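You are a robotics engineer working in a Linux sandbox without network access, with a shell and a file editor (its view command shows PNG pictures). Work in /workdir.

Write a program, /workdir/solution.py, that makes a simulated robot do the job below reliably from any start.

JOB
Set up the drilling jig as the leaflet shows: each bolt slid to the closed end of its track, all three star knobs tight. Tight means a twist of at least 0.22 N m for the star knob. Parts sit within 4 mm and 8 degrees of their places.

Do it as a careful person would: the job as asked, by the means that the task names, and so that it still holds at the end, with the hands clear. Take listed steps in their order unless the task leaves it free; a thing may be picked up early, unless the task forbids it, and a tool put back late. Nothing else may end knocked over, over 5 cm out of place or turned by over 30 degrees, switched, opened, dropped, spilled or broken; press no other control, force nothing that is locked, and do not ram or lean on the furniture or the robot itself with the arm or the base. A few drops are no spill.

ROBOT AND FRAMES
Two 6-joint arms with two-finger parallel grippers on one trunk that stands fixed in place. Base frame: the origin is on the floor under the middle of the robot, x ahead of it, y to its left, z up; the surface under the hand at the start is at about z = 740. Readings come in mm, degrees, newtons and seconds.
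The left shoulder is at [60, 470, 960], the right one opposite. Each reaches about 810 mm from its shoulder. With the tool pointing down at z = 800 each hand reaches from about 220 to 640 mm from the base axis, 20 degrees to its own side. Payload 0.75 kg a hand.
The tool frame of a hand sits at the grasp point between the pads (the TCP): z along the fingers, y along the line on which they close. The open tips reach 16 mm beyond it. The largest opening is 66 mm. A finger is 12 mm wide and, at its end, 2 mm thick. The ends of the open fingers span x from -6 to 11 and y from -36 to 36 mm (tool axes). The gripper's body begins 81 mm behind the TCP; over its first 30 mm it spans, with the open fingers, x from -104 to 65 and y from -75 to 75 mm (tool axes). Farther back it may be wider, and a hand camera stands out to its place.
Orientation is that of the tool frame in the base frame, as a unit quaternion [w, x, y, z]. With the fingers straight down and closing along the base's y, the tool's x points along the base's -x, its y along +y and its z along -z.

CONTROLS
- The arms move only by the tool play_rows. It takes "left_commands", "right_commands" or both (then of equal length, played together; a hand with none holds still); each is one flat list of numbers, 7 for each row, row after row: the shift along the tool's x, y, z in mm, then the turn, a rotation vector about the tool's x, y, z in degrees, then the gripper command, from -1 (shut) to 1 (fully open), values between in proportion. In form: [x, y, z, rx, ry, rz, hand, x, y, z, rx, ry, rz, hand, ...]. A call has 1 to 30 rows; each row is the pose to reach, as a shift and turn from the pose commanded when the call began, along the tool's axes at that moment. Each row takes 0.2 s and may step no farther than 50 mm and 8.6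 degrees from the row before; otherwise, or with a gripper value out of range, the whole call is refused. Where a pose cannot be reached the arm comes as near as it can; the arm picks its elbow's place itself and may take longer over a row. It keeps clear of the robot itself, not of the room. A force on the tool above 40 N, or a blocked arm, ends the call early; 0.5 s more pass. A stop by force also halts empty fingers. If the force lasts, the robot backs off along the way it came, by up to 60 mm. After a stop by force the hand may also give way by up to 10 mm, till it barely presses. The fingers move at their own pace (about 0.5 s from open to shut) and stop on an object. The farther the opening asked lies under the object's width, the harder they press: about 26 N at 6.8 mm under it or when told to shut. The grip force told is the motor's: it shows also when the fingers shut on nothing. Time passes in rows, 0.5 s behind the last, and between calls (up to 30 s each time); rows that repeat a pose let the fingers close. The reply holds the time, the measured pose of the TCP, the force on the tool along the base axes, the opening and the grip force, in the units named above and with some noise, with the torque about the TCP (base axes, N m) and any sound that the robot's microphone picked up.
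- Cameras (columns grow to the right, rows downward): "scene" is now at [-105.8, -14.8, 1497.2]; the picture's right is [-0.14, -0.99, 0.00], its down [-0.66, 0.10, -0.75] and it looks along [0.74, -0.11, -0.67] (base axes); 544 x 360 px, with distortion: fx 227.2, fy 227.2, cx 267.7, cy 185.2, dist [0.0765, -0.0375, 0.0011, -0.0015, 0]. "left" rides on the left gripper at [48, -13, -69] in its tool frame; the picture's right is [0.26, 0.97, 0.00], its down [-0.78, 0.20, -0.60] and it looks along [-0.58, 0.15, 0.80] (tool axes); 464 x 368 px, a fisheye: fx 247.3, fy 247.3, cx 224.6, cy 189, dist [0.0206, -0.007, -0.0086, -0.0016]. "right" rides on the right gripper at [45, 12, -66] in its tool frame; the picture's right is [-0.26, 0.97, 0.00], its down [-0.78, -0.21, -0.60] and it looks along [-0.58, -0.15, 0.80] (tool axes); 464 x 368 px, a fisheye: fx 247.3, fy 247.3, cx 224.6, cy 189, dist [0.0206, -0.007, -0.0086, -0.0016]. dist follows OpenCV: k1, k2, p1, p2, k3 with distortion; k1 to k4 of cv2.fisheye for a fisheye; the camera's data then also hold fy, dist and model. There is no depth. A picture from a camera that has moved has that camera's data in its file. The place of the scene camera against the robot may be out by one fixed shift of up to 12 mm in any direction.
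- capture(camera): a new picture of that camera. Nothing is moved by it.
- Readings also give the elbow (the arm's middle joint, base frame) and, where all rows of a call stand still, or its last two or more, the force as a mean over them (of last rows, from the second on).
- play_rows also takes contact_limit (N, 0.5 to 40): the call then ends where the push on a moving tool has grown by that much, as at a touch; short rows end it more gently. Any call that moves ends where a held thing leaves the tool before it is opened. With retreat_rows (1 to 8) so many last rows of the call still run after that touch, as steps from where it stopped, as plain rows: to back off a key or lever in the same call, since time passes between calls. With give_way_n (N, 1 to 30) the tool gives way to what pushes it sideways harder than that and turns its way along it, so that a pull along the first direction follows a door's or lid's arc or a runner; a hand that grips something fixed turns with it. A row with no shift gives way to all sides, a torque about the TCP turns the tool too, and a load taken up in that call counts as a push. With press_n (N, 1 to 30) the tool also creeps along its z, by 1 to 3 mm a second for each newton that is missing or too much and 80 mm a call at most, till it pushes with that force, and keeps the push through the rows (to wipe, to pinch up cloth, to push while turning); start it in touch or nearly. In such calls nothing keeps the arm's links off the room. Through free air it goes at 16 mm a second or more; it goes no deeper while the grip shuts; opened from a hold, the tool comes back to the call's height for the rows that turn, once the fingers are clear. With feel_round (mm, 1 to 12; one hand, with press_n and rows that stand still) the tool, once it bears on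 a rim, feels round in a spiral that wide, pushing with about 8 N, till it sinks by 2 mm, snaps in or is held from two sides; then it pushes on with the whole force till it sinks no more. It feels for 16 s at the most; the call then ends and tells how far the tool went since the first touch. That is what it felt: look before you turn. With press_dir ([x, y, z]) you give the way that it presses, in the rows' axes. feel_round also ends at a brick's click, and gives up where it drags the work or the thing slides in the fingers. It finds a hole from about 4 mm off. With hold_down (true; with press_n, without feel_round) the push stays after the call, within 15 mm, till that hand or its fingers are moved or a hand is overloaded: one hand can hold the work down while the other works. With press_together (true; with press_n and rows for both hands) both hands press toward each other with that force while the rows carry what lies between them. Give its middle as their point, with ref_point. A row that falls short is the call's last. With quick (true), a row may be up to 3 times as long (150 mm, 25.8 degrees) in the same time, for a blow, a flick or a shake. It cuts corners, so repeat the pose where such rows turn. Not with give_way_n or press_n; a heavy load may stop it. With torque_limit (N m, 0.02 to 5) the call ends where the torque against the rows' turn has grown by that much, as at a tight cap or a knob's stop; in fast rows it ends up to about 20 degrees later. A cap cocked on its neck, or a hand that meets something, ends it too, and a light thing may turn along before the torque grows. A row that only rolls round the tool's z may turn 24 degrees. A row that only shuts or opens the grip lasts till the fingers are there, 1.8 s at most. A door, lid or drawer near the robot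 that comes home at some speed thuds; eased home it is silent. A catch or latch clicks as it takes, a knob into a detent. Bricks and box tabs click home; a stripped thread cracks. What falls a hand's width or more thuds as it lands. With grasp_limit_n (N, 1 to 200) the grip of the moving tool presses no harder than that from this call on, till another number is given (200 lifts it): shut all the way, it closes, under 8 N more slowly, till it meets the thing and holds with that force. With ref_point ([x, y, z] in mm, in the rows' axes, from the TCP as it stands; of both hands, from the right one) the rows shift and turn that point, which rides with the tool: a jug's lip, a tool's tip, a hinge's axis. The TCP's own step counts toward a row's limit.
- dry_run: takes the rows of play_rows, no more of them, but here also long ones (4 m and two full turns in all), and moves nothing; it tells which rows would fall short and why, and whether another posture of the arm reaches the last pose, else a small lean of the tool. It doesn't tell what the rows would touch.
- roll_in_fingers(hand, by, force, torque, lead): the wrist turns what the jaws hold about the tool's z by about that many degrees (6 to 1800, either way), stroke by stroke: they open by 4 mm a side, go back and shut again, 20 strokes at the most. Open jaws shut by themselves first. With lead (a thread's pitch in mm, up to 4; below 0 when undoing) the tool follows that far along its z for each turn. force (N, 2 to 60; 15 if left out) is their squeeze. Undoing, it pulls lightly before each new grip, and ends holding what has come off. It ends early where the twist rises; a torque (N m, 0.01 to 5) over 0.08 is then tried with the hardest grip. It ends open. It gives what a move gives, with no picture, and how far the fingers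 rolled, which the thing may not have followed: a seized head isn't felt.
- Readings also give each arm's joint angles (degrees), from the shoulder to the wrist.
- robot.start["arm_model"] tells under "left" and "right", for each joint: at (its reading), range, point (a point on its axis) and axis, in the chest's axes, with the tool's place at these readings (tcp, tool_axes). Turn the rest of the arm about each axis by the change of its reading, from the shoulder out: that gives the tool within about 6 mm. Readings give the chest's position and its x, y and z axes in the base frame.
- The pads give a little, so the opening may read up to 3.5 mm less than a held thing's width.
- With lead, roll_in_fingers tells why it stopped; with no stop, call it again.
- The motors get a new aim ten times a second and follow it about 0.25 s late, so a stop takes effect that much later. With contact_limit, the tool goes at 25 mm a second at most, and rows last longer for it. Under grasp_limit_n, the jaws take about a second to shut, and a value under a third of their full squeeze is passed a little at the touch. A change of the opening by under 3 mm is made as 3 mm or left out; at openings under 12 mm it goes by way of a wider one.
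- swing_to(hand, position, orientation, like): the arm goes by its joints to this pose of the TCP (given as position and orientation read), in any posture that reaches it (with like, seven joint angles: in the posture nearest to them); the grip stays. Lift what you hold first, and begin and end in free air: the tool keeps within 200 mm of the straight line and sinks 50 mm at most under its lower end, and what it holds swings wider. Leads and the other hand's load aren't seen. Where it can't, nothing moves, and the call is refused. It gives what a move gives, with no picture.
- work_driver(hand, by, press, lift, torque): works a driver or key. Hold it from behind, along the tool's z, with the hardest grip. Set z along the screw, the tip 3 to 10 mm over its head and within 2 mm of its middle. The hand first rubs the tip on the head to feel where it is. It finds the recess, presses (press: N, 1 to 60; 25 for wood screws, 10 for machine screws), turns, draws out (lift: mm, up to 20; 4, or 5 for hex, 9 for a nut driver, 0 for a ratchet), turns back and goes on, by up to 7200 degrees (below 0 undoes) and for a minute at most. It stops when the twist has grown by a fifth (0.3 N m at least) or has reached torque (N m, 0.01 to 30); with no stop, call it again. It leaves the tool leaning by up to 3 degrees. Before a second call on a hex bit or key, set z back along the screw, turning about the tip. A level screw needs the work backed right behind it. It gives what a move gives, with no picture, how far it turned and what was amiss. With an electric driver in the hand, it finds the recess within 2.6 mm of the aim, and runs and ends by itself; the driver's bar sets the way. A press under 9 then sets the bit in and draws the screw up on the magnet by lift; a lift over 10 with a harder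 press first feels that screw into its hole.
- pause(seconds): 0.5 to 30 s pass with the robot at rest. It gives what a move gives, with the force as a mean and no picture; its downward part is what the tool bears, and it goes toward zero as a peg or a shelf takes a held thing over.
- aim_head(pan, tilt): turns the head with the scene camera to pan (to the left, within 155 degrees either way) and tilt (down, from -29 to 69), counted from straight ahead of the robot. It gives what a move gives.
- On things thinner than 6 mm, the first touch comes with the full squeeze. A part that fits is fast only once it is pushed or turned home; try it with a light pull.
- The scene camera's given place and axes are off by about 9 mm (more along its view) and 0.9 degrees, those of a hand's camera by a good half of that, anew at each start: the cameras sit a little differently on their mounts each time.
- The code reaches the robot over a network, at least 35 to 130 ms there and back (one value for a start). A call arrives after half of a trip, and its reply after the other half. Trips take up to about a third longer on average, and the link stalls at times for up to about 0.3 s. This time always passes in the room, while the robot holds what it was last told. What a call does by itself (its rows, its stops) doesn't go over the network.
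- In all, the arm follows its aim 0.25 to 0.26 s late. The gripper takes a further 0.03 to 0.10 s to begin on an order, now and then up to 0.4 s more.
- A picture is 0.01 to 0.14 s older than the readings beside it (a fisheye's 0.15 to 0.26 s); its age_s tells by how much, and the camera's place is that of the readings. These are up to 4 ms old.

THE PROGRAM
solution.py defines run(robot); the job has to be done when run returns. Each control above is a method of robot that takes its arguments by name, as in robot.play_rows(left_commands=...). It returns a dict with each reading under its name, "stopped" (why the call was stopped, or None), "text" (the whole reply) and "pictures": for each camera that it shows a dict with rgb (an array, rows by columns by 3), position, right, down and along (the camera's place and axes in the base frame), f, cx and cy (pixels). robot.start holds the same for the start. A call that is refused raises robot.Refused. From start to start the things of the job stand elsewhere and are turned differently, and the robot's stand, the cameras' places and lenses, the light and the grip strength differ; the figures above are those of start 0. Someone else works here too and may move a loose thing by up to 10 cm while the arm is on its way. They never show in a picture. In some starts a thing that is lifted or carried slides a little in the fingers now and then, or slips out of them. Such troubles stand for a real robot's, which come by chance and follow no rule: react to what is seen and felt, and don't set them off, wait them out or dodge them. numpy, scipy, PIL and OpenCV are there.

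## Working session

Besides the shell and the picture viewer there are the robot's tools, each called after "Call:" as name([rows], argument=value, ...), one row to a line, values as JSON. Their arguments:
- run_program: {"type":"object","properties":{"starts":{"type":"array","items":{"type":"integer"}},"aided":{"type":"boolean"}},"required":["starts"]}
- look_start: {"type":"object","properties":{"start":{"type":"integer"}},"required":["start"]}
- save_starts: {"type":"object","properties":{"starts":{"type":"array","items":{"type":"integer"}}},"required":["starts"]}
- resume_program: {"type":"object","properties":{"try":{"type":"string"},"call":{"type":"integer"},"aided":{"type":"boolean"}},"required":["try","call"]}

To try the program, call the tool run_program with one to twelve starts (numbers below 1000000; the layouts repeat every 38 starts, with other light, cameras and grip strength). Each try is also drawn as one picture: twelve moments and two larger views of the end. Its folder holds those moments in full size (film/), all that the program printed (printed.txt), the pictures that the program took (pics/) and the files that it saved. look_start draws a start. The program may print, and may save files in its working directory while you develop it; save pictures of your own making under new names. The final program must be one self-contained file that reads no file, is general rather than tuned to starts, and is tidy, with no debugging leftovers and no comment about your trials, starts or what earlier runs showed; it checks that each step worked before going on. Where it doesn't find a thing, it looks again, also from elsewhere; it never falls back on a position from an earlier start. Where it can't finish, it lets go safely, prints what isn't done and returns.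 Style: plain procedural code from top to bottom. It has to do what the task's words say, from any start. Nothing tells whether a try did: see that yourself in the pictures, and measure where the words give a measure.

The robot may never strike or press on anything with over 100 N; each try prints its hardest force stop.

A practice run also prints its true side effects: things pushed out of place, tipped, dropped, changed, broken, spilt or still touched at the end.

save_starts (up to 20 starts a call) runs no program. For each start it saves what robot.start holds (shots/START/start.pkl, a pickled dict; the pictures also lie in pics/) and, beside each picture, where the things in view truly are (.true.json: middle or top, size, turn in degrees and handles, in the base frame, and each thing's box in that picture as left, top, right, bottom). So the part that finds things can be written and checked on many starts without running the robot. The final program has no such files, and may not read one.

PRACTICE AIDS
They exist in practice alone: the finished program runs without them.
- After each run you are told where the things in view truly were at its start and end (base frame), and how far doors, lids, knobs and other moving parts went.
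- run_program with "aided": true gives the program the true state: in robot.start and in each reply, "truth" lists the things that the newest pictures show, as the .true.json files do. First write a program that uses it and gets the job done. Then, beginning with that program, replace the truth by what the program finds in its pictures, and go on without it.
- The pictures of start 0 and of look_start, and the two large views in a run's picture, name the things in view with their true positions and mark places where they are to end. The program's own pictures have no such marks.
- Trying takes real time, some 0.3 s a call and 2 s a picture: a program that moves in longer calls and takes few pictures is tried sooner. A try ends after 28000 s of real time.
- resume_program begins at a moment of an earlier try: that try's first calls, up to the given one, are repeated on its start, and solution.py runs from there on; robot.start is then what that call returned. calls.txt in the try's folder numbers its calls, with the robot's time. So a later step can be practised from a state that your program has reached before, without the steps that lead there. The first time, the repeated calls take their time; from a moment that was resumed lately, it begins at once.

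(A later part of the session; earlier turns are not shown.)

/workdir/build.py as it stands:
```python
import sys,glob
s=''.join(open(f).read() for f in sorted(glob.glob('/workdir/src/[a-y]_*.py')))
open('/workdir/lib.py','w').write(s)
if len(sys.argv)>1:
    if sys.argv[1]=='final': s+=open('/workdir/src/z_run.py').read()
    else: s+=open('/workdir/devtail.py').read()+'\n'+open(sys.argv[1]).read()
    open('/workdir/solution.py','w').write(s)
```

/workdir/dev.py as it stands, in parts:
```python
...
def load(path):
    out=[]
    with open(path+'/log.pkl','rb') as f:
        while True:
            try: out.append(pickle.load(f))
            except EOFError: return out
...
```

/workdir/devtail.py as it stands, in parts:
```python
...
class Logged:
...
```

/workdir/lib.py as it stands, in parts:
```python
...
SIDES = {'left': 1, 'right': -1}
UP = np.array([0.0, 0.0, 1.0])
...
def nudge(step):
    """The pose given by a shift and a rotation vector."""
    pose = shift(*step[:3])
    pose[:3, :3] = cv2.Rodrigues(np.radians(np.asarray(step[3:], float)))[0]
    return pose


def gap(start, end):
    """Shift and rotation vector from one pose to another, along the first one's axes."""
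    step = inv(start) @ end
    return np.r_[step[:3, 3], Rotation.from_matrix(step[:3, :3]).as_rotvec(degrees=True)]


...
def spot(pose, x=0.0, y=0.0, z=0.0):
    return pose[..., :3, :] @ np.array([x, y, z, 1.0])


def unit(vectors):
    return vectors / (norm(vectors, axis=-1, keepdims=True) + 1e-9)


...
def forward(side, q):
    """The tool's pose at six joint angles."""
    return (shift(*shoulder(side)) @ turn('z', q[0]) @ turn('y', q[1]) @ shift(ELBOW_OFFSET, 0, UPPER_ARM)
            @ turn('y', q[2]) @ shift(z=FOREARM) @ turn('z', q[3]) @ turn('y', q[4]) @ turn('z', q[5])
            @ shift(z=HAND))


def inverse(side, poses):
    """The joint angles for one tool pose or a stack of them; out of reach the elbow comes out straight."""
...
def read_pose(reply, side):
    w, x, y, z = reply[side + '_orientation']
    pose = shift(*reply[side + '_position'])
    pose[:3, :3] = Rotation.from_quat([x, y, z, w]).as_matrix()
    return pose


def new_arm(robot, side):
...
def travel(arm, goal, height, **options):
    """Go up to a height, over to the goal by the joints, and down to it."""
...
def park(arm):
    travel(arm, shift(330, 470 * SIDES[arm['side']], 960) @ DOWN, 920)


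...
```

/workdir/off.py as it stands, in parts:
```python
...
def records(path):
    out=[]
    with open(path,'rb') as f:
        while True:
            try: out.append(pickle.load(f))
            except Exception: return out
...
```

Call:
run_program(starts=[0,12,24,31], aided=true)

```text
start 0: the program crashed; ended at 165 s after 66 calls; force stops 0; side effects: none; picture: runs/012_start0/film.png
truly, at the start (base frame, mm): jig base middle [531.0, -34.0, 753.0], turned 87.0 degrees; backing insert middle [409.0, -420.0, 754.0], turned -8.0 degrees; jig fence middle [483.0, -289.0, 765.0], turned -178.0 degrees; fence stop middle [511.0, -519.0, 751.0], turned -95.0 degrees; track bolt middle [440.0, 172.0, 769.0], turned -90.0 degrees; track bolt middle [515.0, 172.0, 769.0], turned -90.0 degrees; track bolt middle [590.0, 172.0, 769.0], turned -90.0 degrees; star knob middle [426.0, 297.0, 757.0], turned -13.0 degrees; star knob middle [515.0, 247.0, 767.0], turned 90.0 degrees; star knob middle [579.0, 290.0, 758.0], turned -119.0 degrees; knob board middle [515.0, 210.0, 744.0], turned -90.0 degrees; fence board middle [503.0, -375.0, 761.0], turned -92.0 degrees
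truly, at the end (base frame, mm): jig base middle [531.0, -34.0, 753.0], turned 87.0 degrees; backing insert middle [409.0, -420.0, 754.0], turned -8.0 degrees; jig fence middle [483.0, -289.0, 765.0], turned -178.0 degrees; fence stop middle [511.0, -519.0, 751.0], turned -95.0 degrees; track bolt middle [440.0, 172.0, 769.0], turned -90.0 degrees; track bolt middle [515.0, 172.0, 769.0], turned -90.0 degrees; track bolt middle [590.0, 172.0, 769.0], turned -90.0 degrees; star knob middle [426.0, 297.0, 757.0], turned -13.0 degrees; star knob middle [515.0, 247.0, 767.0], turned 90.0 degrees; star knob middle [579.0, 290.0, 758.0], turned -119.0 degrees; knob board middle [515.0, 210.0, 744.0], turned -90.0 degrees; fence board middle [503.0, -375.0, 761.0], turned -92.0 degrees
Traceback (most recent call last):
  File "solution.py", line 778, in run
    i=c.argmin(); used.append(dirs[i]); travel(arm,poses[i],TABLE+110); miss=[]
ValueError: attempt to get argmin of an empty sequence

start 12: the program crashed; ended at 129 s after 41 calls; force stops 0; side effects: none; picture: runs/012_start12/film.png
truly, at the start (base frame, mm): jig base middle [476.0, -71.0, 753.0], turned -27.0 degrees; backing insert middle [490.0, -435.0, 754.0], turned -136.0 degrees; jig fence middle [492.0, -321.0, 765.0], turned 178.0 degrees; fence stop middle [612.0, -440.0, 760.0], turned 49.0 degrees; track bolt middle [369.0, 223.0, 745.0], turned -179.0 degrees; track bolt middle [501.0, 166.0, 769.0], turned -25.0 degrees; track bolt middle [620.0, 292.0, 760.0], turned -149.0 degrees; star knob middle [448.0, 354.0, 758.0], turned 172.0 degrees; star knob middle [515.0, 224.0, 767.0], turned -158.0 degrees; star knob middle [590.0, 248.0, 767.0], turned 90.0 degrees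; knob board middle [515.0, 210.0, 744.0], turned -90.0 degrees; fence board middle [491.0, -371.0, 761.0], turned -92.0 degrees
truly, at the end (base frame, mm): jig base middle [476.0, -71.0, 753.0], turned -27.0 degrees; backing insert middle [490.0, -435.0, 754.0], turned -136.0 degrees; jig fence middle [492.0, -321.0, 765.0], turned 178.0 degrees; fence stop middle [612.0, -440.0, 760.0], turned 49.0 degrees; track bolt middle [369.0, 223.0, 745.0], turned -179.0 degrees; track bolt middle [501.0, 166.0, 769.0], turned -25.0 degrees; track bolt middle [620.0, 292.0, 760.0], turned -149.0 degrees; star knob middle [448.0, 354.0, 758.0], turned 172.0 degrees; star knob middle [515.0, 224.0, 767.0], turned -158.0 degrees; star knob middle [590.0, 248.0, 767.0], turned 90.0 degrees; fence board middle [491.0, -371.0, 761.0], turned -92.0 degrees; knob board middle [515.0, 210.0, 744.0], turned -90.0 degrees
Traceback (most recent call last):
  File "solution.py", line 778, in run
    i=c.argmin(); used.append(dirs[i]); travel(arm,poses[i],TABLE+110); miss=[]
ValueError: attempt to get argmin of an empty sequence

start 24: the program crashed; ended at 113 s after 39 calls; force stops 0; side effects: none; picture: runs/012_start24/film.png
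truly, at the start (base frame, mm): jig base middle [499.0, 25.0, 753.0], turned -109.0 degrees; backing insert middle [426.0, -411.0, 745.0], turned 100.0 degrees; jig fence middle [476.0, -229.0, 765.0], turned 4.0 degrees; fence stop middle [491.0, -353.0, 760.0], turned 70.0 degrees; track bolt middle [364.0, 314.0, 748.0], turned 84.0 degrees; track bolt middle [515.0, 273.0, 769.0], turned -90.0 degrees; track bolt middle [576.0, 265.0, 769.0], turned 118.0 degrees; star knob middle [440.0, 348.0, 767.0], turned 90.0 degrees; star knob middle [515.0, 348.0, 767.0], turned 90.0 degrees; star knob middle [605.0, 467.0, 758.0], turned 81.0 degrees; knob board middle [515.0, 310.0, 744.0], turned -90.0 degrees; fence board middle [500.0, -270.0, 761.0], turned -90.0 degrees
truly, at the end (base frame, mm): jig base middle [499.0, 25.0, 753.0], turned -109.0 degrees; backing insert middle [426.0, -411.0, 745.0], turned 100.0 degrees; jig fence middle [476.0, -229.0, 765.0], turned 4.0 degrees; fence stop middle [491.0, -353.0, 760.0], turned 70.0 degrees; track bolt middle [364.0, 314.0, 748.0], turned 84.0 degrees; track bolt middle [515.0, 273.0, 769.0], turned -90.0 degrees; track bolt middle [576.0, 265.0, 769.0], turned 118.0 degrees; star knob middle [440.0, 348.0, 767.0], turned 90.0 degrees; star knob middle [515.0, 348.0, 767.0], turned 90.0 degrees; star knob middle [605.0, 467.0, 758.0], turned 81.0 degrees; knob board middle [515.0, 310.0, 744.0], turned -90.0 degrees; fence board middle [500.0, -270.0, 761.0], turned -90.0 degrees
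Traceback (most recent call last):
  File "solution.py", line 778, in run
    i=c.argmin(); used.append(dirs[i]); travel(arm,poses[i],TABLE+110); miss=[]
ValueError: attempt to get argmin of an empty sequence

start 31: the program crashed; ended at 119 s after 40 calls; force stops 0; side effects: none; picture: runs/012_start31/film.png
truly, at the start (base frame, mm): jig base middle [487.0, 42.0, 753.0], turned -92.0 degrees; backing insert middle [368.0, -310.0, 754.0], turned 68.0 degrees; jig fence middle [522.0, -219.0, 765.0], turned 171.0 degrees; fence stop middle [574.0, -417.0, 763.0], turned -2.0 degrees; track bolt middle [371.0, 280.0, 748.0], turned 99.0 degrees; track bolt middle [478.0, 287.0, 769.0], turned -171.0 degrees; track bolt middle [565.0, 261.0, 769.0], turned 87.0 degrees; star knob middle [355.0, 235.0, 758.0], turned -176.0 degrees; star knob middle [466.0, 362.0, 767.0], turned -91.0 degrees; star knob middle [590.0, 346.0, 767.0], turned 95.0 degrees; knob board middle [518.0, 302.0, 744.0], turned -85.0 degrees; fence board middle [514.0, -269.0, 761.0], turned -99.0 degrees
truly, at the end (base frame, mm): jig base middle [487.0, 42.0, 753.0], turned -92.0 degrees; backing insert middle [368.0, -310.0, 754.0], turned 68.0 degrees; jig fence middle [522.0, -219.0, 765.0], turned 171.0 degrees; fence stop middle [574.0, -417.0, 763.0], turned -2.0 degrees; track bolt middle [371.0, 280.0, 748.0], turned 99.0 degrees; track bolt middle [478.0, 287.0, 769.0], turned -171.0 degrees; track bolt middle [565.0, 261.0, 769.0], turned 87.0 degrees; star knob middle [355.0, 235.0, 758.0], turned -176.0 degrees; star knob middle [466.0, 362.0, 767.0], turned -91.0 degrees; star knob middle [590.0, 346.0, 767.0], turned 95.0 degrees; knob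 board middle [518.0, 302.0, 744.0], turned -85.0 degrees; fence board middle [514.0, -269.0, 761.0], turned -99.0 degrees
Traceback (most recent call last):
  File "solution.py", line 778, in run
    i=c.argmin(); used.append(dirs[i]); travel(arm,poses[i],TABLE+110); miss=[]
ValueError: attempt to get argmin of an empty sequence
```

```bash
cd /workdir; cat runs/012_start0/notes.txt; grep -h -v settle runs/012_start{12,24,31}/notes.txt | awk 'NR%13==6||NR%13==12||/False/'
```

```text
[8] left True q [-45.1  42.3  56.   -3.3  67.3   1.2] err [ 0.8 -0.2  0.3 -0.3  0.3  0.6  0.2  2.2  0. ] base [534.6 -25.1] 89.1 sag [ 0.5 -0.  -0.2 -0.  -0.1  0.1] cpu 0.7
[10] left True q [ -60.6   35.4   86.8   52.2   26.3 -131.4] err [ 1.3 -0.8  0.7 -0.6  0.6  2.   0.2  2.  -3. ] base [534.3 -22.6] 88.3 sag [ 0.1 -0.5 -0.1  0.4  0.  -0.5] cpu 0.7
[13] left True q [-53.3  32.4  84.3  39.1  25.  140.8] err [ 1.3 -1.9  2.  -0.5  0.5  2.1  0.4  1.7 -7. ] base [532.8 -18.8] 88.0 sag [-0.  -0.6  0.2  0.3 -0.1  0.2] cpu 0.3
[16] left True q [ -69.5   58.3   43.7   46.6   65.7 -130.1] err [ 1.2 -0.8  0.7 -0.5  0.7  2.   0.2  2.  -3.2] base [534.9 -22.5] 88.2 sag [ 0.2 -0.7  0.5  0.1 -0.4 -0.1] cpu 0.3
[19] left True q [-26.7  42.4  78.8 -54.5  50.4  95.4] err [ 1.2 -0.8  0.8 -0.6  0.8  1.8  0.2  2.  -2.7] base [534.1 -22.1] 88.3 sag [-0.  -0.4  0.1  0.1 -0.4  0.1] cpu 0.3
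[22] left True q [ -38.6   34.    82.9  -37.3   25.4 -130. ] err [ 1.2 -0.9  1.  -0.5  0.7  1.9  0.2  2.  -2.9] base [534.3 -21.5] 88.2 sag [ 0.1 -0.7  0.1 -0.3 -0.6  0.2] cpu 0.3
[25] right True q [44.2 39.7 64.7  4.2 61.5 -2.9] err [ 0.4  0.2  0.1 -0.8  1.9  0.2  1.6  2.8  2.5] base [524.8 -31.9] 87.2 sag [-0.1 -0.4  0.2 -0.4 -0.2  0.2] cpu 0.9
[28] right True q [ 29.6  30.2  94.1  56.8  23.4 134.9] err [ 0.6 -0.3  0.7 -1.1  1.6  0.3  1.7  2.5 -0.1] base [524.3 -32.1] 87.1 sag [-0.1 -0.5 -0.1 -0.6 -0.   0. ] cpu 1.0
[30] right True q [ 56.7  28.6 100.7 -66.9  18.9 146. ] err [-0.1 -0.3  0.1 -1.   2.3 -0.6  1.4  6.2 -2.1] base [528.1 -31.9] 87.6 sag [-0.1  0.  -0.3  0.7  0.1 -1. ] cpu 0.6
[33] right True q [ 61.7  59.5  35.8 -42.9  85.2 -85.4] err [ 0.   0.6 -0.9 -0.9  2.4 -0.7  1.   4.9 -0.3] base [529.7 -29.6] 87.7 sag [ 0.1 -0.6  0.6 -0.4 -0.1  0.1] cpu 0.5
[36] right True q [ 57.4  53.5  42.6 -25.8  67.7 138.8] err [-0.   0.3 -0.7 -1.   2.4 -0.8  1.   5.4 -1.6] base [529.8 -29.9] 87.7 sag [ 0.  -1.1  0.7 -0.2 -0.6  0.5] cpu 0.6
[39] right True q [ 58.9  30.4  95.9 -58.8  41.6 -18.5] err [-0.   0.4 -0.7 -0.9  2.4 -0.7  1.   5.2 -1. ] base [529.8 -29.7] 87.7 sag [ 0.  -0.2  0.2 -0.3 -0.3  0. ] cpu 0.6
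[40] checkpoint cal
[46] settle [2.  1.4 2.4 1.4] [2.5 7.  3.1 1.7 1.6 1.8]
[53] settle [2.  0.6 1.1 0.5] [2.6 7.4 3.3 0.6 1.3 2.2]
[59] settle [1.8 0.9 1.8 3. ] [2.9 6.6 3.8 0.6 1.3 1.9]
[65] settle [2.1 3.2 1.3 1.6] [3.  7.4 3.8 0.6 1.3 1.5]
[21] left True q [-68.9  55.4  41.9  45.   70.2 115.8] err [-0.5  0.5 -0.3 -0.3 -0.1 -1.4 -0.3 -0.9  1.9] base [469.9 -78. ] -28.7 sag [-0.1 -1.1  1.3 -0.1 -0.6 -0.3] cpu 0.3
[39] right True q [  62.4   30.7   87.5  -49.2   51.3 -143.9] err [ 0.4  0.3  0.  -4.4  0.1 -1.8 -2.1  4.2  0.6] base [480.7 -75.3] -27.6 sag [ 0.  -0.2  0.4 -0.4 -0.2  0.2] cpu 0.5
[22] left True q [ -69.6   44.8   70.2   49.4   60.2 -137.9] err [-0.7  0.1 -0.4  0.4 -0.8 -1.3 -0.9 -0.6 -0.3] base [497.2  19.7] -109.8 sag [ 0.  -0.7  0.1  0.1 -0.3 -0.4] cpu 0.3
[38] right True q [ 38.8  29.5  91.2  42.   23.5 137.8] err [-0.6 -0.6  0.7  1.5 -1.   0.1 -0.5  0.3 -0.8] base [501.5  23.2] -109.3 sag [ 0.  -0.5  0.1 -0.1 -0.5  0.1] cpu 0.5
[22] left True q [ -51.    58.7   33.8   13.4   79.1 -140.7] err [ 0.6  0.1  0.  -1.1 -0.9 -1.3  0.9 -0.   1.9] base [492.3  42. ] -91.9 sag [ 0.2 -1.2  0.9 -0.5 -0.4 -0.1] cpu 0.3
[39] right True q [35.4 33.3 87.3 58.4 42.6  1.3] err [ 0.2  0.2 -0.1 -3.1  1.5 -2.1  0.8  1.6  0.8] base [488.4  37.3] -92.4 sag [ 0.1 -0.2 -0.4 -0.8 -0.3  0.9] cpu 0.5
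```

```bash
cd /workdir; for r in 0 12; do ls -l --time-style=+%T runs/012_start$r/ runs/012_start$r/pics/*.png | awk '{printf "%s %s; ",$6,$7}' | sed 's#runs/012_start[0-9]*/pics/##g'; echo; done; cat runs/012_start0/calls.txt | head -20; python - <<'E'
from off import *
np.set_printoptions(precision=2)
L=records('runs/012_start0/log.pkl')
import pickle
st=pickle.load(open('shots/0/start.pkl','rb'))
C=read_pose(st,'left')
for n,name,k,r in L:
    if name=='play_rows' and 'left_commands' in k:
        rows=np.reshape(k['left_commands'],(-1,7)); C=C@nudge(rows[-1,:6]); T=read_pose(r,'left')
        if n>=41: 
            q=np.array(r['left_joint angles'])[[0,1,3,4,5,6]]*[-1,1,1,-1,1,-1]
            print(n,len(rows),r['clock'],'cmd',inverse('left',C),'q',inverse('left',T),'qr',q,T[:3,3])
E
```

```text
00:00:00 000_left.png; 00:00:00 000_right.png; 00:00:00 000_scene.png; 00:00:00 002_left.png; 00:00:00 005_right.png; 00:00:00 007_scene.png; 00:00:00 009_left.png; 00:00:00 012_left.png; 00:00:00 016_left.png; 00:00:00 020_left.png; 00:00:00 024_left.png; 00:00:00 028_left.png; 00:00:00 032_right.png; 00:00:00 036_right.png; 00:00:00 039_right.png; 00:00:00 043_right.png; 00:00:00 047_right.png; 00:00:00 051_right.png; 00:00:00 061_left.png; 00:00:00 069_left.png; 00:00:00 076_left.png; 00:00:00 083_left.png;  ;  ;  ; 00:00:00 calls.txt; 05:10:42 ck_cal.pkl; 05:11:45 film; 00:00:00 film.png; 05:11:33 log.pkl; 05:11:31 notes.txt; 05:11:33 pics; 05:11:33 printed.txt; 05:08:15 solution.py; 05:11:33 views.pkl; 
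00:00:00 000_left.png; 00:00:00 000_right.png; 00:00:00 000_scene.png; 00:00:00 002_left.png; 00:00:00 005_right.png; 00:00:00 007_scene.png; 00:00:00 010_left.png; 00:00:00 013_left.png; 00:00:00 017_left.png; 00:00:00 021_left.png; 00:00:00 024_left.png; 00:00:00 028_left.png; 00:00:00 034_right.png; 00:00:00 038_right.png; 00:00:00 042_right.png; 00:00:00 045_right.png; 00:00:00 049_right.png; 00:00:00 053_right.png;  ;  ;  ; 00:00:00 calls.txt; 05:10:47 ck_cal.pkl; 05:10:57 film; 00:00:00 film.png; 05:10:47 log.pkl; 05:10:47 notes.txt; 05:10:37 pics; 05:10:47 printed.txt; 05:08:16 solution.py; 05:10:37 views.pkl; 
1 3.2 s play_rows
2 3.3 s capture
3 6.9 s play_rows
4 7.0 s capture
5 8.4 s aim_head
6 8.5 s capture
7 13.3 s play_rows
8 13.5 s capture
9 19.6 s play_rows
10 19.7 s capture
11 27.1 s play_rows
12 30.3 s play_rows
13 30.4 s capture
14 37.4 s play_rows
15 40.6 s play_rows
16 40.7 s capture
17 47.7 s play_rows
18 49.7 s play_rows
19 49.8 s capture
20 56.8 s play_rows
41 30 129.7 cmd [-40.08  24.01  94.35  16.38  58.32  92.28] q [-39.76  23.47  94.68  15.65  58.72  92.25] qr [-39.8  23.5  94.6  15.7  58.7  92.2] [437.6 215.7 875.9]
42 7 131.7 cmd [-46.65  34.18  91.98  20.28  51.41 106.14] q [-46.6   33.38  91.8   19.85  51.73 106.48] qr [-46.6  33.5  91.7  20.   51.7 106.4] [426.1 160.4 812.8]
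43 1 132.6 cmd [-45.27  34.18  90.98  19.13  51.41 107.16] q [-45.55  33.47  91.75  19.07  51.32 106.9 ] qr [-45.6  33.6  91.6  19.2  51.3 106.9] [430.8 164.8 811.7]
44 1 133.4 cmd [-45.87  32.8   90.91  19.13  51.95 107.16] q [-45.6   33.55  91.55  18.88  51.72 107.28] qr [-45.6  33.6  91.4  18.9  51.7 107.3] [430.1 164.6 811.8]
45 1 134.2 cmd [-46.02  32.64  91.99  19.13  51.95 107.16] q [-45.76  33.45  91.81  18.85  51.99 107.38] qr [-45.8  33.5  91.8  18.9  52.  107.4] [427.7 165.3 811.4]
46 1 135.1 cmd [-46.02  32.59  91.01  19.13  51.46 106.34] q [-45.73  33.46  91.34  18.71  51.9  106.85] qr [-45.8  33.5  91.3  18.9  51.8 106.7] [429.8 162.9 813.4]
48 30 141.8 cmd [-46.24  31.6   87.11  17.99  57.85 -79.45] q [-46.01  31.27  87.17  17.4   58.31 -78.64] qr [-46.   31.3  87.1  17.4  58.2 -78.6] [434.  155.8 849.8]
49 3 143.1 cmd [-46.25  35.37  89.24  19.4   52.49 -88.09] q [-46.11  34.81  88.89  19.31  52.6  -87.88] qr [-46.1  34.9  88.7  19.2  52.8 -87.7] [436.1 154.7 813.7]
50 1 143.9 cmd [-45.59  35.37  89.32  18.68  53.16 -87.44] q [-45.94  35.16  88.7   18.55  53.48 -87.49] qr [-45.9  35.2  88.7  18.5  53.4 -87.4] [433.9 157.1 811. ]
51 1 144.8 cmd [-46.1   33.62  89.59  18.65  52.57 -87.44] q [-45.92  34.87  88.85  18.32  53.17 -87.33] qr [-45.9  35.   88.7  18.2  53.2 -87.2] [433.9 156.1 812.6]
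52 1 145.6 cmd [-46.13  33.58  89.7   19.08  52.33 -87.99] q [-45.96  34.75  88.92  18.64  52.87 -87.36] qr [-45.9  34.9  88.8  18.5  53.  -87.2] [434.9 155.6 813.5]
53 1 146.4 cmd [-46.13  35.1   89.7   19.08  52.33 -87.99] q [-45.97  34.77  89.17  18.81  52.5  -87.71] qr [-45.9  34.9  89.   18.7  52.5 -87.5] [434.8 155.8 812.4]
55 22 151.6 cmd [-35.68  28.57 101.68  -9.61  36.46  30.46] q [-35.94  27.82 101.55  -9.88  36.57  30.56] qr [-35.9  27.9 101.4  -9.8  36.6  30.6] [432.3 174.9 814.6]
56 1 152.4 cmd [-36.29  28.99 100.61  -9.61  36.46  29.73] q [-35.98  28.36 101.21 -10.19  36.8   30.33] qr [-36.   28.5 101.1 -10.   36.9  30.2] [431.8 173.9 811.7]
57 1 153.2 cmd [-36.34  27.38 100.55  -9.06  36.46  29.73] q [-36.1   28.25 100.95  -9.73  36.95  30.11] qr [-36.1  28.3 100.8  -9.7  37.   30.1] [432.9 173.  813.7]
58 1 154.0 cmd [-35.73  27.38 101.46  -9.05  36.14  29.73] q [-36.07  27.97 101.25  -9.22  36.59  29.95] qr [-36.1  28.1 101.1  -9.1  36.6  29.8] [433.6 174.3 814.7]
59 1 154.9 cmd [-35.69  29.14 100.72  -9.71  36.14  30.55] q [-35.98  28.49 101.32  -9.92  36.47  30.42] qr [-36.   28.6 101.2  -9.9  36.6  30.6] [432.2 174.5 810.3]
61 30 161.7 cmd [ -43.97   45.91   69.32   12.07   75.11 -138.83] q [ -43.82   45.07   69.12   11.74   75.36 -138.32] qr [ -43.8   45.2   69.    11.7   75.4 -138.3] [445.8 154.3 813.2]
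62 1 162.5 cmd [ -43.27   46.1    69.32   12.07   75.11 -139.09] q [ -43.73   45.48   69.17   11.82   75.53 -138.86] qr [ -43.7   45.6   69.    11.7   75.5 -138.7] [445.1 156.4 809.6]
63 1 163.3 cmd [ -43.23   44.55   69.32   12.07   75.11 -138.41] q [ -43.44   45.49   69.14   11.76   75.71 -138.45] qr [ -43.5   45.6   69.    11.7   75.7 -138.4] [446.2 158.6 809.7]
64 1 164.1 cmd [ -44.08   44.32   69.32   12.07   74.84 -138.41] q [ -43.79   45.45   68.96   11.73   75.61 -138.36] qr [ -43.8   45.6   68.8   11.7   75.6 -138.3] [445.3 155.2 810.7]
65 1 165.0 cmd [ -43.45   44.12   69.51   12.07   74.84 -138.41] q [ -43.78   45.38   69.01   11.77   75.26 -138.15] qr [ -43.8   45.5   68.8   11.7   75.3 -138.1] [446.2 154.5 810.9]
```

```bash
cd /workdir; cat > x2.py <<'E'
def run(robot):
    robot=Logged(robot); A={s:new_arm(robot,s) for s in SIDES}
    for s,q in (('left',[-30,50,55,10,70,0]),('right',[30,32,90,30,45,0])):
        park(A[s]); travel(A[s],forward(s,np.array(q,float)),900,rest=4)
    c={s:inverse(s,A[s]['command']) for s in A}; rec=[]
    def step(d,rows):
        cmd={}
        for s in A:
            c[s]=c[s]+d; T=forward(s,c[s]); cmd[s+'_commands']=[float(v) for v in [*gap(A[s]['command'],T),1]]*rows; A[s]['command']=T
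        r=robot.play_rows(**cmd); rec.append((d,rows,dict(c),{s:read_pose(r,s) for s in A}))
    for u in ([.5,1,0,0,0,0],[0,0,1,0,0,0],[0,0,0,1,1,0]):
        u=np.array(u,float)
        step(2*u,6)
        for k in [.1]*8+[-1 if u[1] else -.5 if u[2] else -.1]+[-.1]*14+[-1,0,0,0,2.5,0,0,0]: step(k*u,2 if abs(k)==.1 else 1)
    pickle.dump(rec,open('rec.pkl','wb'))
E
python build.py x2.py
```

```text
(no output)
```

Call:
run_program(starts=[1])

```text
start 1: the program ran to its end; ended at 111 s after 100 calls; force stops 0; side effects: none; picture: runs/013_start1/film.png
truly, at the start (base frame, mm): jig base middle [555.0, 80.0, 753.0], turned -90.0 degrees; backing insert middle [445.0, -380.0, 745.0], turned 4.0 degrees; jig fence middle [500.0, -169.0, 765.0], turned 180.0 degrees; fence stop middle [516.0, -296.0, 760.0], turned 159.0 degrees; track bolt middle [411.0, 339.0, 769.0], turned -32.0 degrees; track bolt middle [456.0, 385.0, 769.0], turned 44.0 degrees; track bolt middle [590.0, 322.0, 769.0], turned -90.0 degrees; star knob middle [442.0, 292.0, 767.0], turned 83.0 degrees; star knob middle [515.0, 398.0, 767.0], turned 90.0 degrees; star knob middle [574.0, 396.0, 767.0], turned 67.0 degrees; knob board middle [515.0, 360.0, 744.0], turned -90.0 degrees
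truly, at the end (base frame, mm): jig base middle [555.0, 80.0, 753.0], turned -90.0 degrees; backing insert middle [445.0, -380.0, 745.0], turned 4.0 degrees; jig fence middle [500.0, -169.0, 765.0], turned 180.0 degrees; fence stop middle [516.0, -296.0, 760.0], turned 159.0 degrees; track bolt middle [411.0, 339.0, 769.0], turned -32.0 degrees; track bolt middle [456.0, 385.0, 769.0], turned 44.0 degrees; track bolt middle [590.0, 322.0, 769.0], turned -90.0 degrees; star knob middle [442.0, 292.0, 767.0], turned 83.0 degrees; star knob middle [515.0, 398.0, 767.0], turned 90.0 degrees; star knob middle [574.0, 396.0, 767.0], turned 67.0 degrees; fence board middle [500.0, -220.0, 761.0], turned -90.0 degrees; knob board middle [515.0, 360.0, 744.0], turned -90.0 degrees; leaflet middle [817.0, 155.0, 873.0], turned -87.0 degrees
```

```bash
cd /workdir; ls -l --time-style=+%T runs/013_start1 | awk '{printf "%s %s; ",$6,$7}'; cat > t8.py <<'E'
from off import *
np.set_printoptions(precision=2,linewidth=250)
rec=pickle.load(open('runs/013_start1/rec.pkl','rb'))
for b,js in enumerate(([0,1],[2],[3,4])):
    R=rec[32*b:32*b+32]
    for s in SIDES:
        q0=inverse(s,R[0][3][s]); c0=R[0][2][s]; out=[]; 
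        for d,rows,c,T in R:
            q=q0.copy()
            for it in range(4):
                J=np.array([(spot(forward(s,q+.01*np.eye(6)[j]))-spot(forward(s,q)))/.01 for j in js]).T
                q[js]+=np.linalg.lstsq(J,spot(T[s])-spot(forward(s,q)),rcond=None)[0]
            out.append(np.r_[(c[s]-c0)[js],(q-q0)[js],norm(spot(T[s])-spot(forward(s,q)))])
        out=np.array(out); n=len(js)
        for k,j in enumerate(js):
            if s=='left': print('cmd ',j,' '.join('%4d'%round(100*x) for x in out[:,k]))
            print(s[:4],j,' '.join('%4d'%round(100*x) for x in out[:,n+k]))
        print('resid ',' '.join('%4.1f'%x for x in out[:,-1]))
E
python t8.py
```

```text
 ; 00:00:00 calls.txt; 05:16:03 film; 00:00:00 film.png; 05:15:43 log.pkl; 05:13:33 pics; 05:13:33 printed.txt; 05:15:43 rec.pkl; 05:13:33 solution.py; 05:13:34 views.pkl; cmd  0    0    5   10   15   20   25   30   35   40  -10  -15  -20  -25  -30  -35  -40  -45  -50  -55  -60  -65  -70  -75  -80 -130 -130 -130 -130   -5   -5   -5   -5
left 0    0    0   -1   -3    2    7   13   14   26   23   24   20   12   11    8    2    1    0  -11  -11  -15  -23  -25  -31  -84  -84  -84  -84  -21  -17  -16  -17
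cmd  1    0   10   20   30   40   50   60   70   80  -20  -30  -40  -50  -60  -70  -80  -90 -100 -110 -120 -130 -140 -150 -160 -260 -260 -260 -260  -10  -10  -10  -10
left 1    0   11   14   57   63   61   73   73   97   98   93   88   89   87   87   84   81   65   65   63   62   16   -2   -2  -69  -72  -77  -80  -22  -20  -18  -17
resid   0.0  0.2  0.8  0.0  0.2  0.9  1.1  1.5  0.1  0.2  0.5  1.5  1.1  1.1  0.3  0.2  0.1  1.7  1.4  1.0  0.1  2.0  1.8  1.5  0.7  0.8  0.9  0.9  1.8  2.0  1.9  1.8
righ 0    0   -2    0   16   18   15   11   10   11   13   14   18   17   14   11   -1  -10  -10   -9  -27  -27  -30  -36  -37  -76  -78  -78  -79   -7   -2   -2   -2
righ 1    0   13   28   80   80   85   98  101  111  113  115  109  110  110  110  102   90   89   90   60   57   36   31   13  -80  -85  -87  -88    3    6    8   11
resid   0.0  0.4  0.8  1.3  1.2  0.6  0.6  0.1  0.1  0.3  0.8  0.0  0.6  1.0  1.4  0.6  0.5  0.7  1.9  0.4  0.4  0.7  0.9  0.2  0.4  0.3  0.4  0.4  0.3  0.3  0.2  0.2
cmd  2    0   10   20   30   40   50   60   70   80   30   20   10    0  -10  -20  -30  -40  -50  -60  -70  -80  -90 -100 -110 -210 -210 -210 -210   40   40   40   40
left 2    0   23   25   38   44   50   58   91   92   75   66   69   69   57   29   35   35   42   24   -5   -5   -3   -5  -42 -153 -155 -156 -157  101  107  109  109
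resid   0.0  0.4  0.4  0.2  0.3  0.4  0.7  0.9  0.9  0.5  0.9  0.9  1.0  1.1  1.8  1.6  1.6  1.3  1.0  1.6  1.8  1.7  1.8  1.3  1.6  1.7  1.7  1.7  3.0  3.1  3.1  3.1
righ 2    0    8   40   71   77   79   85  103  107  114  108  108  107   84   81   57   51   51   49   20   15    4    1  -17 -103 -105 -107 -109   68   74   77   78
resid   0.0  0.1  0.6  0.5  0.4  0.4  0.8  1.0  1.0  1.5  1.3  1.1  1.2  1.0  1.0  1.2  1.1  1.2  1.2  0.9  0.8  1.0  1.1  1.8  2.0  1.8  1.7  1.8  2.3  1.9  1.9  1.9
cmd  3    0   10   20   30   40   50   60   70   80   70   60   50   40   30   20   10    0  -10  -20  -30  -40  -50  -60  -70 -170 -170 -170 -170   80   80   80   80
left 3    0    3   43   45   43   46   57   59  111  112  105  103  101   60   59   60   58   43   42    1    1   -1   -3  -20  -75  -81  -84  -84   98  112  114  112
cmd  4    0   10   20   30   40   50   60   70   80   70   60   50   40   30   20   10    0  -10  -20  -30  -40  -50  -60  -70 -170 -170 -170 -170   80   80   80   80
left 4    0    2    9   11   13   15   83   75   86   97   35   37   39   27   27   31   29  -31  -25  -43  -43  -41  -38  -39 -107 -131 -137 -137  117  146  144  143
resid   0.0  0.1  0.2  0.2  0.1  0.1  0.1  0.1  0.2  0.3  0.0  0.1  0.1  0.1  0.0  0.0  0.0  0.1  0.2  0.5  0.5  0.5  0.5  0.5  0.3  0.5  0.4  0.4  0.5  0.4  0.3  0.2
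righ 3    0   -1   -4   -9  -17  -18   40   39   39   39   37   37   38   37  -16  -18  -19  -21  -59  -61  -65  -95  -98 -150 -213 -218 -219 -214  -30  -24  -23  -20
righ 4    0    3   18   21   71   74  101  104  104  113  119  119   87   87   55   58   56   56    9    6    9   12   15    4  -33  -38  -41  -42  139  144  147  146
resid   0.0  0.1  0.3  0.3  0.5  0.6  0.8  0.9  0.9  1.0  0.9  0.9  0.8  0.9  1.2  1.2  1.2  1.3  1.0  1.1  1.1  2.1  2.1  2.1  2.1  2.1  2.1  2.0  2.1  2.1  2.1  2.1
```

```bash
cd /workdir; cat > x2.py <<'E'
def run(robot):
    robot=Logged(robot); A={s:new_arm(robot,s) for s in SIDES}
    for s,q in (('left',[-30,50,55,10,70,0]),('right',[30,32,90,30,45,0])):
        park(A[s]); travel(A[s],forward(s,np.array(q,float)),900,rest=4)
    c={s:inverse(s,A[s]['command']) for s in A}; rec=[]
    def step(tag,ds):
        cmd={}
        for s in A:
            Ts=[forward(s,c[s]+d) for d in ds]; cmd[s+'_commands']=[float(v) for T in Ts for v in [*gap(A[s]['command'],T),1]]; A[s]['command']=Ts[-1]
        r=robot.play_rows(**cmd); rec.append((tag,{s:(A[s]['command'],read_pose(r,s)) for s in A}))
    u=np.array([1,-2.5,-2,1.5,1.5,0]); z=0*u
    for k in range(9): step('same',[u,u,z,z,z])
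    for k in range(8): step('tiny',[z+.002*(-1)**k])
    for k in range(9): e=np.array([.02,.02,-.02,.02,.02,0])*k; step('ilc',[u+e,u+e,e,e,e])
    for k in range(6): step('slow',[u,u,.8*u,.6*u,.4*u,.2*u,z,z,z])
    for k in range(6): step('dither',[a*u/2.5*(-1)**i for i,a in enumerate((2,1.6,1.3,1,.8,.6,.4,.2)) for _ in range(2)]+[z])
    pickle.dump(rec,open('rec.pkl','wb'))
E
python build.py x2.py
```

```text
(no output)
```

Call:
run_program(starts=[1], aided=true)

```text
start 1: the program crashed; ended at 65 s after 37 calls; force stops 0; side effects: none; picture: runs/014_start1/film.png
truly, at the start (base frame, mm): jig base middle [555.0, 80.0, 753.0], turned -90.0 degrees; backing insert middle [445.0, -380.0, 745.0], turned 4.0 degrees; jig fence middle [500.0, -169.0, 765.0], turned 180.0 degrees; fence stop middle [516.0, -296.0, 760.0], turned 159.0 degrees; track bolt middle [411.0, 339.0, 769.0], turned -32.0 degrees; track bolt middle [456.0, 385.0, 769.0], turned 44.0 degrees; track bolt middle [590.0, 322.0, 769.0], turned -90.0 degrees; star knob middle [442.0, 292.0, 767.0], turned 83.0 degrees; star knob middle [515.0, 398.0, 767.0], turned 90.0 degrees; star knob middle [574.0, 396.0, 767.0], turned 67.0 degrees; knob board middle [515.0, 360.0, 744.0], turned -90.0 degrees
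truly, at the end (base frame, mm): jig base middle [555.0, 80.0, 753.0], turned -90.0 degrees; backing insert middle [445.0, -380.0, 745.0], turned 4.0 degrees; jig fence middle [500.0, -169.0, 765.0], turned 180.0 degrees; fence stop middle [516.0, -296.0, 760.0], turned 159.0 degrees; track bolt middle [411.0, 339.0, 769.0], turned -32.0 degrees; track bolt middle [456.0, 385.0, 769.0], turned 44.0 degrees; track bolt middle [590.0, 322.0, 769.0], turned -90.0 degrees; star knob middle [442.0, 292.0, 767.0], turned 83.0 degrees; star knob middle [515.0, 398.0, 767.0], turned 90.0 degrees; star knob middle [574.0, 396.0, 767.0], turned 67.0 degrees; fence board middle [500.0, -220.0, 761.0], turned -90.0 degrees; knob board middle [515.0, 360.0, 744.0], turned -90.0 degrees; leaflet middle [817.0, 155.0, 873.0], turned -87.0 degrees
Traceback (most recent call last):
  File "solution.py", line 775, in run
    for k in range(6): step('dither',[a*u/2.5*(-1)**i for i,a in enumerate((2,1.6,1.3,1,.8,.6,.4,.2)) for _ in range(2)]+[z])
                       ~~~~^^^^^^^^^^^^^^^^^^^^^^^^^^^^^^^^^^^^^^^^^^^^^^^^^^^^^^^^^^^^^^^^^^^^^^^^^^^^^^^^^^^^^^^^^^^^^^^^^^
  File "solution.py", line 769, in step
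    r=robot.play_rows(**cmd); rec.append((tag,{s:(A[s]['command'],read_pose(r,s)) for s in A}))
  File "solution.py", line 737, in call
    r = getattr(s.r, name)(**k)
Refused: row 3 steps farther than a row can; nothing moved
```

```bash
cd /workdir; cat > t8.py <<'E'
from off import *
rec=pickle.load(open(sorted(glob.glob('runs/*/rec.pkl'))[-1],'rb'))
for s in SIDES:
    last=None
    for tag,d in rec:
        C,T=d[s]
        if tag!=last: print('\n',s,tag,end=' '); last=tag
        print('(%.1f %.1f %.1f)'%tuple((T-C)[:3,3]),end=' ')
E
python t8.py
```

```text
Traceback (most recent call last):
  File "/workdir/t8.py", line 5, in <module>
    for tag,d in rec:
        ^^^^^
ValueError: too many values to unpack (expected 2)
```

```bash
cd /workdir; cat > t8.py <<'E'
from off import *
L=records('runs/014_start1/log.pkl')
tags=['same']*9+['tiny']*8+['ilc']*9+['slow']*6
for s in SIDES:
    last=None; C=None
    for tag,(n,name,k,r) in zip(tags,L[-32:]):
        T=read_pose(r,s)
        if C is None: C=T
        else: C=C@nudge(np.array(k[s+'_commands'][-7:-1]))
        if tag!=last: print('\n',s,tag,end=' '); last=tag
        print('(%.1f %.1f %.1f)'%tuple((T-C)[:3,3]),end=' ')
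E
python t8.py
```

```text
 left same (0.0 0.0 0.0) (1.9 1.3 -1.2) (2.7 1.2 -1.7) (2.6 2.1 -1.6) (1.7 -0.1 -0.9) (0.7 -0.4 -2.2) (0.4 0.4 -1.4) (0.5 4.5 -2.8) (1.2 2.5 -2.0) 
 left tiny (1.0 2.5 -2.2) (0.9 2.5 -2.4) (0.9 2.5 -2.4) (0.8 2.5 -2.6) (0.6 2.5 -2.8) (0.4 2.3 -3.0) (0.3 2.3 -3.2) (0.2 2.3 -3.4) 
 left ilc (1.8 2.6 -2.7) (3.6 3.2 -7.3) (2.6 1.5 -3.9) (1.0 1.4 -1.9) (0.7 0.6 -1.9) (0.5 2.6 -2.8) (-1.1 0.9 -2.4) (1.7 1.5 -1.0) (0.7 3.6 -2.2) 
 left slow (0.0 1.1 -1.4) (0.6 1.2 -0.7) (2.2 3.2 -0.9) (-0.8 1.0 -2.8) (1.6 2.0 -0.1) (1.2 1.7 -1.5) 
 right same (0.0 0.0 0.0) (0.7 2.0 -1.1) (1.3 2.4 -1.5) (-0.3 3.1 -0.7) (-2.6 1.9 -2.6) (-0.3 2.4 -0.8) (2.2 0.3 0.1) (-0.1 -0.0 -1.2) (-1.4 0.4 -1.8) 
 right tiny (-1.5 0.2 -2.0) (-1.5 -0.1 -2.9) (-1.8 -0.3 -3.3) (-1.8 -0.4 -3.4) (-1.9 -0.7 -4.5) (-1.9 -0.8 -4.6) (-1.9 -0.8 -4.7) (-1.8 -0.8 -4.7) 
 right ilc (1.0 1.7 -2.1) (0.9 1.7 -0.9) (0.0 0.7 -0.4) (0.1 0.7 -2.4) (-0.0 1.1 -1.2) (0.3 1.2 -0.2) (-0.5 1.1 -0.2) (1.6 2.3 -2.2) (-0.3 2.4 -1.0) 
 right slow (-1.7 1.7 -0.1) (-0.3 0.8 -1.1) (-0.1 1.7 -0.7) (-1.0 1.7 -0.3) (-1.8 2.0 -1.4) (-1.0 2.0 -0.4) 
```

```bash
cd /workdir; cat > t8.py <<'E'
from off import *
np.set_printoptions(precision=2)
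def jac(s,q):
    T=forward(s,q); J=np.zeros((6,6))
    for j in range(6):
        g=gap(T,forward(s,q+1e-3*np.eye(6)[j]))/1e-3; J[:3,j]=T[:3,:3]@g[:3]*180/np.pi/1000; J[3:,j]=T[:3,:3]@g[3:]
    return J
L=records('runs/014_start1/log.pkl')
tags=['same']*9+['tiny']*8+['ilc']*9+['slow']*6
s='left'; q0=None
for tag,(n,name,k,r) in list(zip(tags,L[-32:]))[:19]:
    q=inverse(s,read_pose(r,s)); q0=q if q0 is None else q0
    print(tag,'dq',q-q0,'tau',jac(s,q).T@np.r_[r[s+'_ft_force'],r[s+'_ft_torque']])
rec=pickle.load(open('runs/013_start1/rec.pkl','rb')); L=records('runs/013_start1/log.pkl')[-96:]
c0=rec[0][2][s]; q0=inverse(s,rec[0][3][s])
for (d,rows,c,T),(n,name,k,r) in list(zip(rec,L))[:32]:
    q=inverse(s,T[s]); print('c',(c[s]-c0)[:2],'dq',q-q0,'tau',jac(s,q).T@np.r_[r[s+'_ft_force'],r[s+'_ft_torque']])
E
python t8.py
```

```text
same dq [0. 0. 0. 0. 0. 0.] tau [-0.06 -1.84 -1.39  0.17 -0.37  0.06]
same dq [ 0.21  0.37 -0.48 -0.01  0.09  0.01] tau [ 0.22 -1.63 -0.96  0.18 -0.09 -0.03]
same dq [ 0.12  0.69 -0.96  0.33  0.35 -0.03] tau [-0.13 -1.87 -1.31  0.21 -0.31  0.09]
same dq [ 0.27  0.93 -1.5   0.05  1.05  0.03] tau [ 0.17 -0.52  0.45  0.03  0.68 -0.01]
same dq [ 0.05  0.6  -0.98  0.05  0.51  0.11] tau [ 0.75 -1.92 -0.77  0.38  0.15  0.06]
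same dq [-0.15  0.59 -0.67  0.44  0.34 -0.24] tau [ 0.14 -1.83 -1.15  0.28 -0.17  0.09]
same dq [-0.1   0.25 -0.16  0.49  0.05 -0.22] tau [-0.02 -1.98 -1.34  0.27 -0.29  0.11]
same dq [ 0.35  0.34 -0.11  0.18  0.39 -0.06] tau [ 0.3   0.23  1.73  0.05  1.49 -0.01]
same dq [ 0.23  0.04  0.34  0.17 -0.48 -0.12] tau [-0.03 -1.47 -1.22  0.12 -0.43 -0.02]
tiny dq [ 0.23  0.11  0.24  0.14 -0.33 -0.09] tau [-0.11 -1.74 -1.34  0.1  -0.41 -0.04]
tiny dq [ 0.22  0.1   0.3   0.14 -0.38 -0.11] tau [ 0.82 -1.32 -0.91  0.39 -0.19 -0.02]
tiny dq [ 0.22  0.1   0.3   0.14 -0.38 -0.11] tau [ 0.17 -1.6  -1.09  0.19 -0.26 -0.02]
tiny dq [ 0.22  0.09  0.35  0.14 -0.42 -0.12] tau [-0.1  -1.12 -0.81  0.01 -0.22 -0.06]
tiny dq [ 0.22  0.16  0.25  0.11 -0.28 -0.1 ] tau [ 0.43 -1.7  -1.06  0.21 -0.16 -0.04]
tiny dq [ 0.19  0.15  0.3   0.11 -0.32 -0.13] tau [ 0.03 -0.9  -0.5   0.09 -0.01 -0.02]
tiny dq [ 0.18  0.14  0.36  0.12 -0.37 -0.15] tau [ 0.35 -1.03 -0.56  0.19 -0.01 -0.03]
tiny dq [ 0.18  0.14  0.41  0.12 -0.41 -0.16] tau [ 0.46 -1.01 -0.54  0.22  0.01 -0.01]
ilc dq [ 0.21  0.47 -0.35  0.32  0.07 -0.11] tau [ 0.18 -1.57 -1.29  0.27 -0.39  0.1 ]
ilc dq [ 0.39  1.37 -1.19  0.24  0.21 -0.04] tau [ 0.06 -1.75 -1.86  0.19 -0.9  -0.02]
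c [0. 0.] dq [0. 0. 0. 0. 0. 0.] tau [ 0.27 -0.15  1.46  0.11  1.41  0.1 ]
c [0.05 0.1 ] dq [ 0.01  0.15 -0.09 -0.03  0.04  0.02] tau [ 0.12 -0.26  0.9   0.03  1.01  0.03]
c [0.1 0.2] dq [-0.    0.23 -0.12  0.01 -0.1  -0.02] tau [-0.23 -0.98  0.14  0.05  0.64  0.09]
c [0.15 0.3 ] dq [-0.    0.79 -0.45 -0.11  0.48  0.01] tau [-0.01  0.93  3.44 -0.13  2.77  0.05]
c [0.2 0.4] dq [ 0.04  0.74 -0.24 -0.1   0.3   0.03] tau [-0.15  1.09  3.08 -0.21  2.43  0.02]
c [0.25 0.5 ] dq [ 0.08  0.83 -0.39 -0.03  0.14 -0.07] tau [ 0.17 -0.61  0.86  0.11  1.18  0.02]
c [0.3 0.6] dq [ 0.12  1.03 -0.54  0.05  0.23 -0.07] tau [ 0.02  0.57  2.25 -0.16  1.79  0.09]
c [0.35 0.7 ] dq [ 0.07  1.06 -0.55  0.21  0.16 -0.28] tau [ 0.19 -1.8  -1.65  0.23 -0.65  0.08]
c [0.4 0.8] dq [ 0.23  1.19 -0.43  0.05  0.43 -0.18] tau [ 0.34  0.35  2.43 -0.02  2.09 -0.02]
c [-0.1 -0.2] dq [ 0.24  1.08 -0.23 -0.06  0.31 -0.15] tau [-0.04  1.37  1.35 -0.04  0.57  0.05]
c [-0.15 -0.3 ] dq [ 0.24  1.1  -0.29  0.    0.15 -0.33] tau [ 0.25  0.72  0.28  0.03 -0.09  0.05]
c [-0.2 -0.4] dq [ 0.14  1.08 -0.28  0.23 -0.13 -0.38] tau [ 0.1  -0.47 -2.65  0.17 -2.23  0.01]
c [-0.25 -0.5 ] dq [ 0.07  1.18 -0.5   0.15  0.2  -0.27] tau [-0.15  0.67 -0.82 -0.05 -1.16  0.03]
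c [-0.3 -0.6] dq [ 0.05  1.08 -0.33  0.19  0.03 -0.33] tau [-0.35  0.72 -0.78 -0.11 -1.12  0.04]
c [-0.35 -0.7 ] dq [ 0.01  1.13 -0.53  0.16  0.65 -0.29] tau [ 0.46  2.07  1.85 -0.02  0.7   0.02]
c [-0.4 -0.8] dq [ 0.02  1.01 -0.35 -0.04  0.42 -0.24] tau [-0.55  1.49  0.72 -0.26  0.01 -0.04]
c [-0.45 -0.9 ] dq [ 0.01  1.04 -0.46 -0.04  0.5  -0.24] tau [ 0.53  1.56  0.8   0.1   0.01 -0.06]
c [-0.5 -1. ] dq [ 0.01  0.98 -0.55  0.01  0.07 -0.28] tau [-0.22 -0.23 -3.11  0.07 -2.8  -0.02]
c [-0.55 -1.1 ] dq [-0.1   0.92 -0.45  0.01  0.04 -0.29] tau [ 0.05  0.71 -1.04  0.03 -1.4   0.02]
c [-0.6 -1.2] dq [-0.11  0.81 -0.3   0.01  0.   -0.3 ] tau [-0.17  1.28 -0.88 -0.07 -1.48  0.02]
c [-0.65 -1.3 ] dq [-0.16  0.86 -0.46  0.01  0.47 -0.19] tau [ 0.11  2.15  0.5  -0.08 -0.61  0.03]
c [-0.7 -1.4] dq [-0.23  0.49 -0.54  0.04 -0.02 -0.24] tau [-0.51 -1.06 -4.01  0.15 -3.28  0.01]
c [-0.75 -1.5 ] dq [-0.26  0.33 -0.57  0.06  0.07 -0.25] tau [-0.59 -0.16 -2.64  0.05 -2.45  0.02]
c [-0.8 -1.6] dq [-0.28  0.23 -0.41 -0.05 -0.03 -0.25] tau [ 0.08  0.5  -1.76  0.15 -1.94 -0.  ]
c [-1.3 -2.6] dq [-0.78 -0.47 -0.41 -0.18  0.21 -0.15] tau [ 0.72  2.25  1.04  0.08 -0.11 -0.09]
c [-1.3 -2.6] dq [-0.78 -0.46 -0.5  -0.19  0.28 -0.14] tau [-0.02  2.27  1.12 -0.11 -0.08 -0.08]
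c [-1.3 -2.6] dq [-0.78 -0.43 -0.63 -0.19  0.39 -0.12] tau [ 0.64  1.68  0.68  0.09 -0.18 -0.11]
c [-1.3 -2.6] dq [-0.79 -0.42 -0.71 -0.2   0.46 -0.11] tau [ 0.47  2.08  0.94  0.05 -0.12 -0.07]
c [-0.05 -0.1 ] dq [-0.18  0.18 -0.69 -0.04  0.17 -0.11] tau [-0.2  -1.16 -0.49 -0.03  0.13  0.06]
c [-0.05 -0.1 ] dq [-0.14  0.23 -0.74 -0.04  0.17 -0.07] tau [ 0.28 -1.59 -1.    0.19 -0.13  0.07]
c [-0.05 -0.1 ] dq [-0.14  0.21 -0.68 -0.03  0.13 -0.19] tau [-0.15 -1.28 -0.81  0.02 -0.1   0.06]
c [-0.05 -0.1 ] dq [-0.15  0.18 -0.58 -0.03  0.07 -0.21] tau [-0.26 -1.4  -0.76 -0.03 -0.03  0.06]
```

```bash
cd /workdir; cat > x2.py <<'E'
def run(robot):
    robot=Logged(robot); A={s:new_arm(robot,s) for s in SIDES}
    for s,q in (('left',[-30,50,55,10,70,0]),('right',[30,32,90,30,45,0])):
        park(A[s]); travel(A[s],forward(s,np.array(q,float)),900,rest=4)
    c={s:inverse(s,A[s]['command']) for s in A}; rec=[]
    u={'left':np.array([1/9.5,0,0,0,0,0]),'right':np.array([0,0,0,0,1/3.5,0])}
    def step(tag,ds):
        cmd={}
        for s in A:
            Ts=[forward(s,c[s]+d*u[s]) for d in ds]; cmd[s+'_commands']=[float(v) for T in Ts for v in [*gap(A[s]['command'],T),1]]; A[s]['command']=Ts[-1]; c[s]=c[s]+ds[-1]*u[s]
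        r=robot.play_rows(**cmd); rec.append((tag,{s:(A[s]['command'],read_pose(r,s)) for s in A}))
        pickle.dump(rec,open('rec.pkl','wb'))
    step('go',[10]*8)
    for k in range(14): step('10x.04',np.arange(1,11)*.04)
    for k in range(20): step('1x.15',[.15])
    for k in range(20): step('1x.4',[.4])
    for k in range(12): step('5x.15',np.arange(1,6)*.15)
    for k in range(12): step('1x1.5',[1.5])
E
python build.py x2.py; cat > t8.py <<'E'
from off import *
import os
rec=pickle.load(open(max(glob.glob('runs/*/rec.pkl'),key=os.path.getmtime),'rb'))
for s in SIDES:
    last=None; C0,T0=rec[0][1][s]; e=unit((rec[-1][1][s][0]-C0)[:3,3]); f=unit(np.cross(UP,e)); B=np.array([e,f,np.cross(e,f)])
    for tag,d in rec:
        C,T=d[s]
        if tag!=last: print('\n',s,tag,end=' '); last=tag
        print('(%.1f %.1f %.1f)'%tuple(B@((T-C)[:3,3]-(T0-C0)[:3,3])),end='')
E
```

```text
(no output)
```

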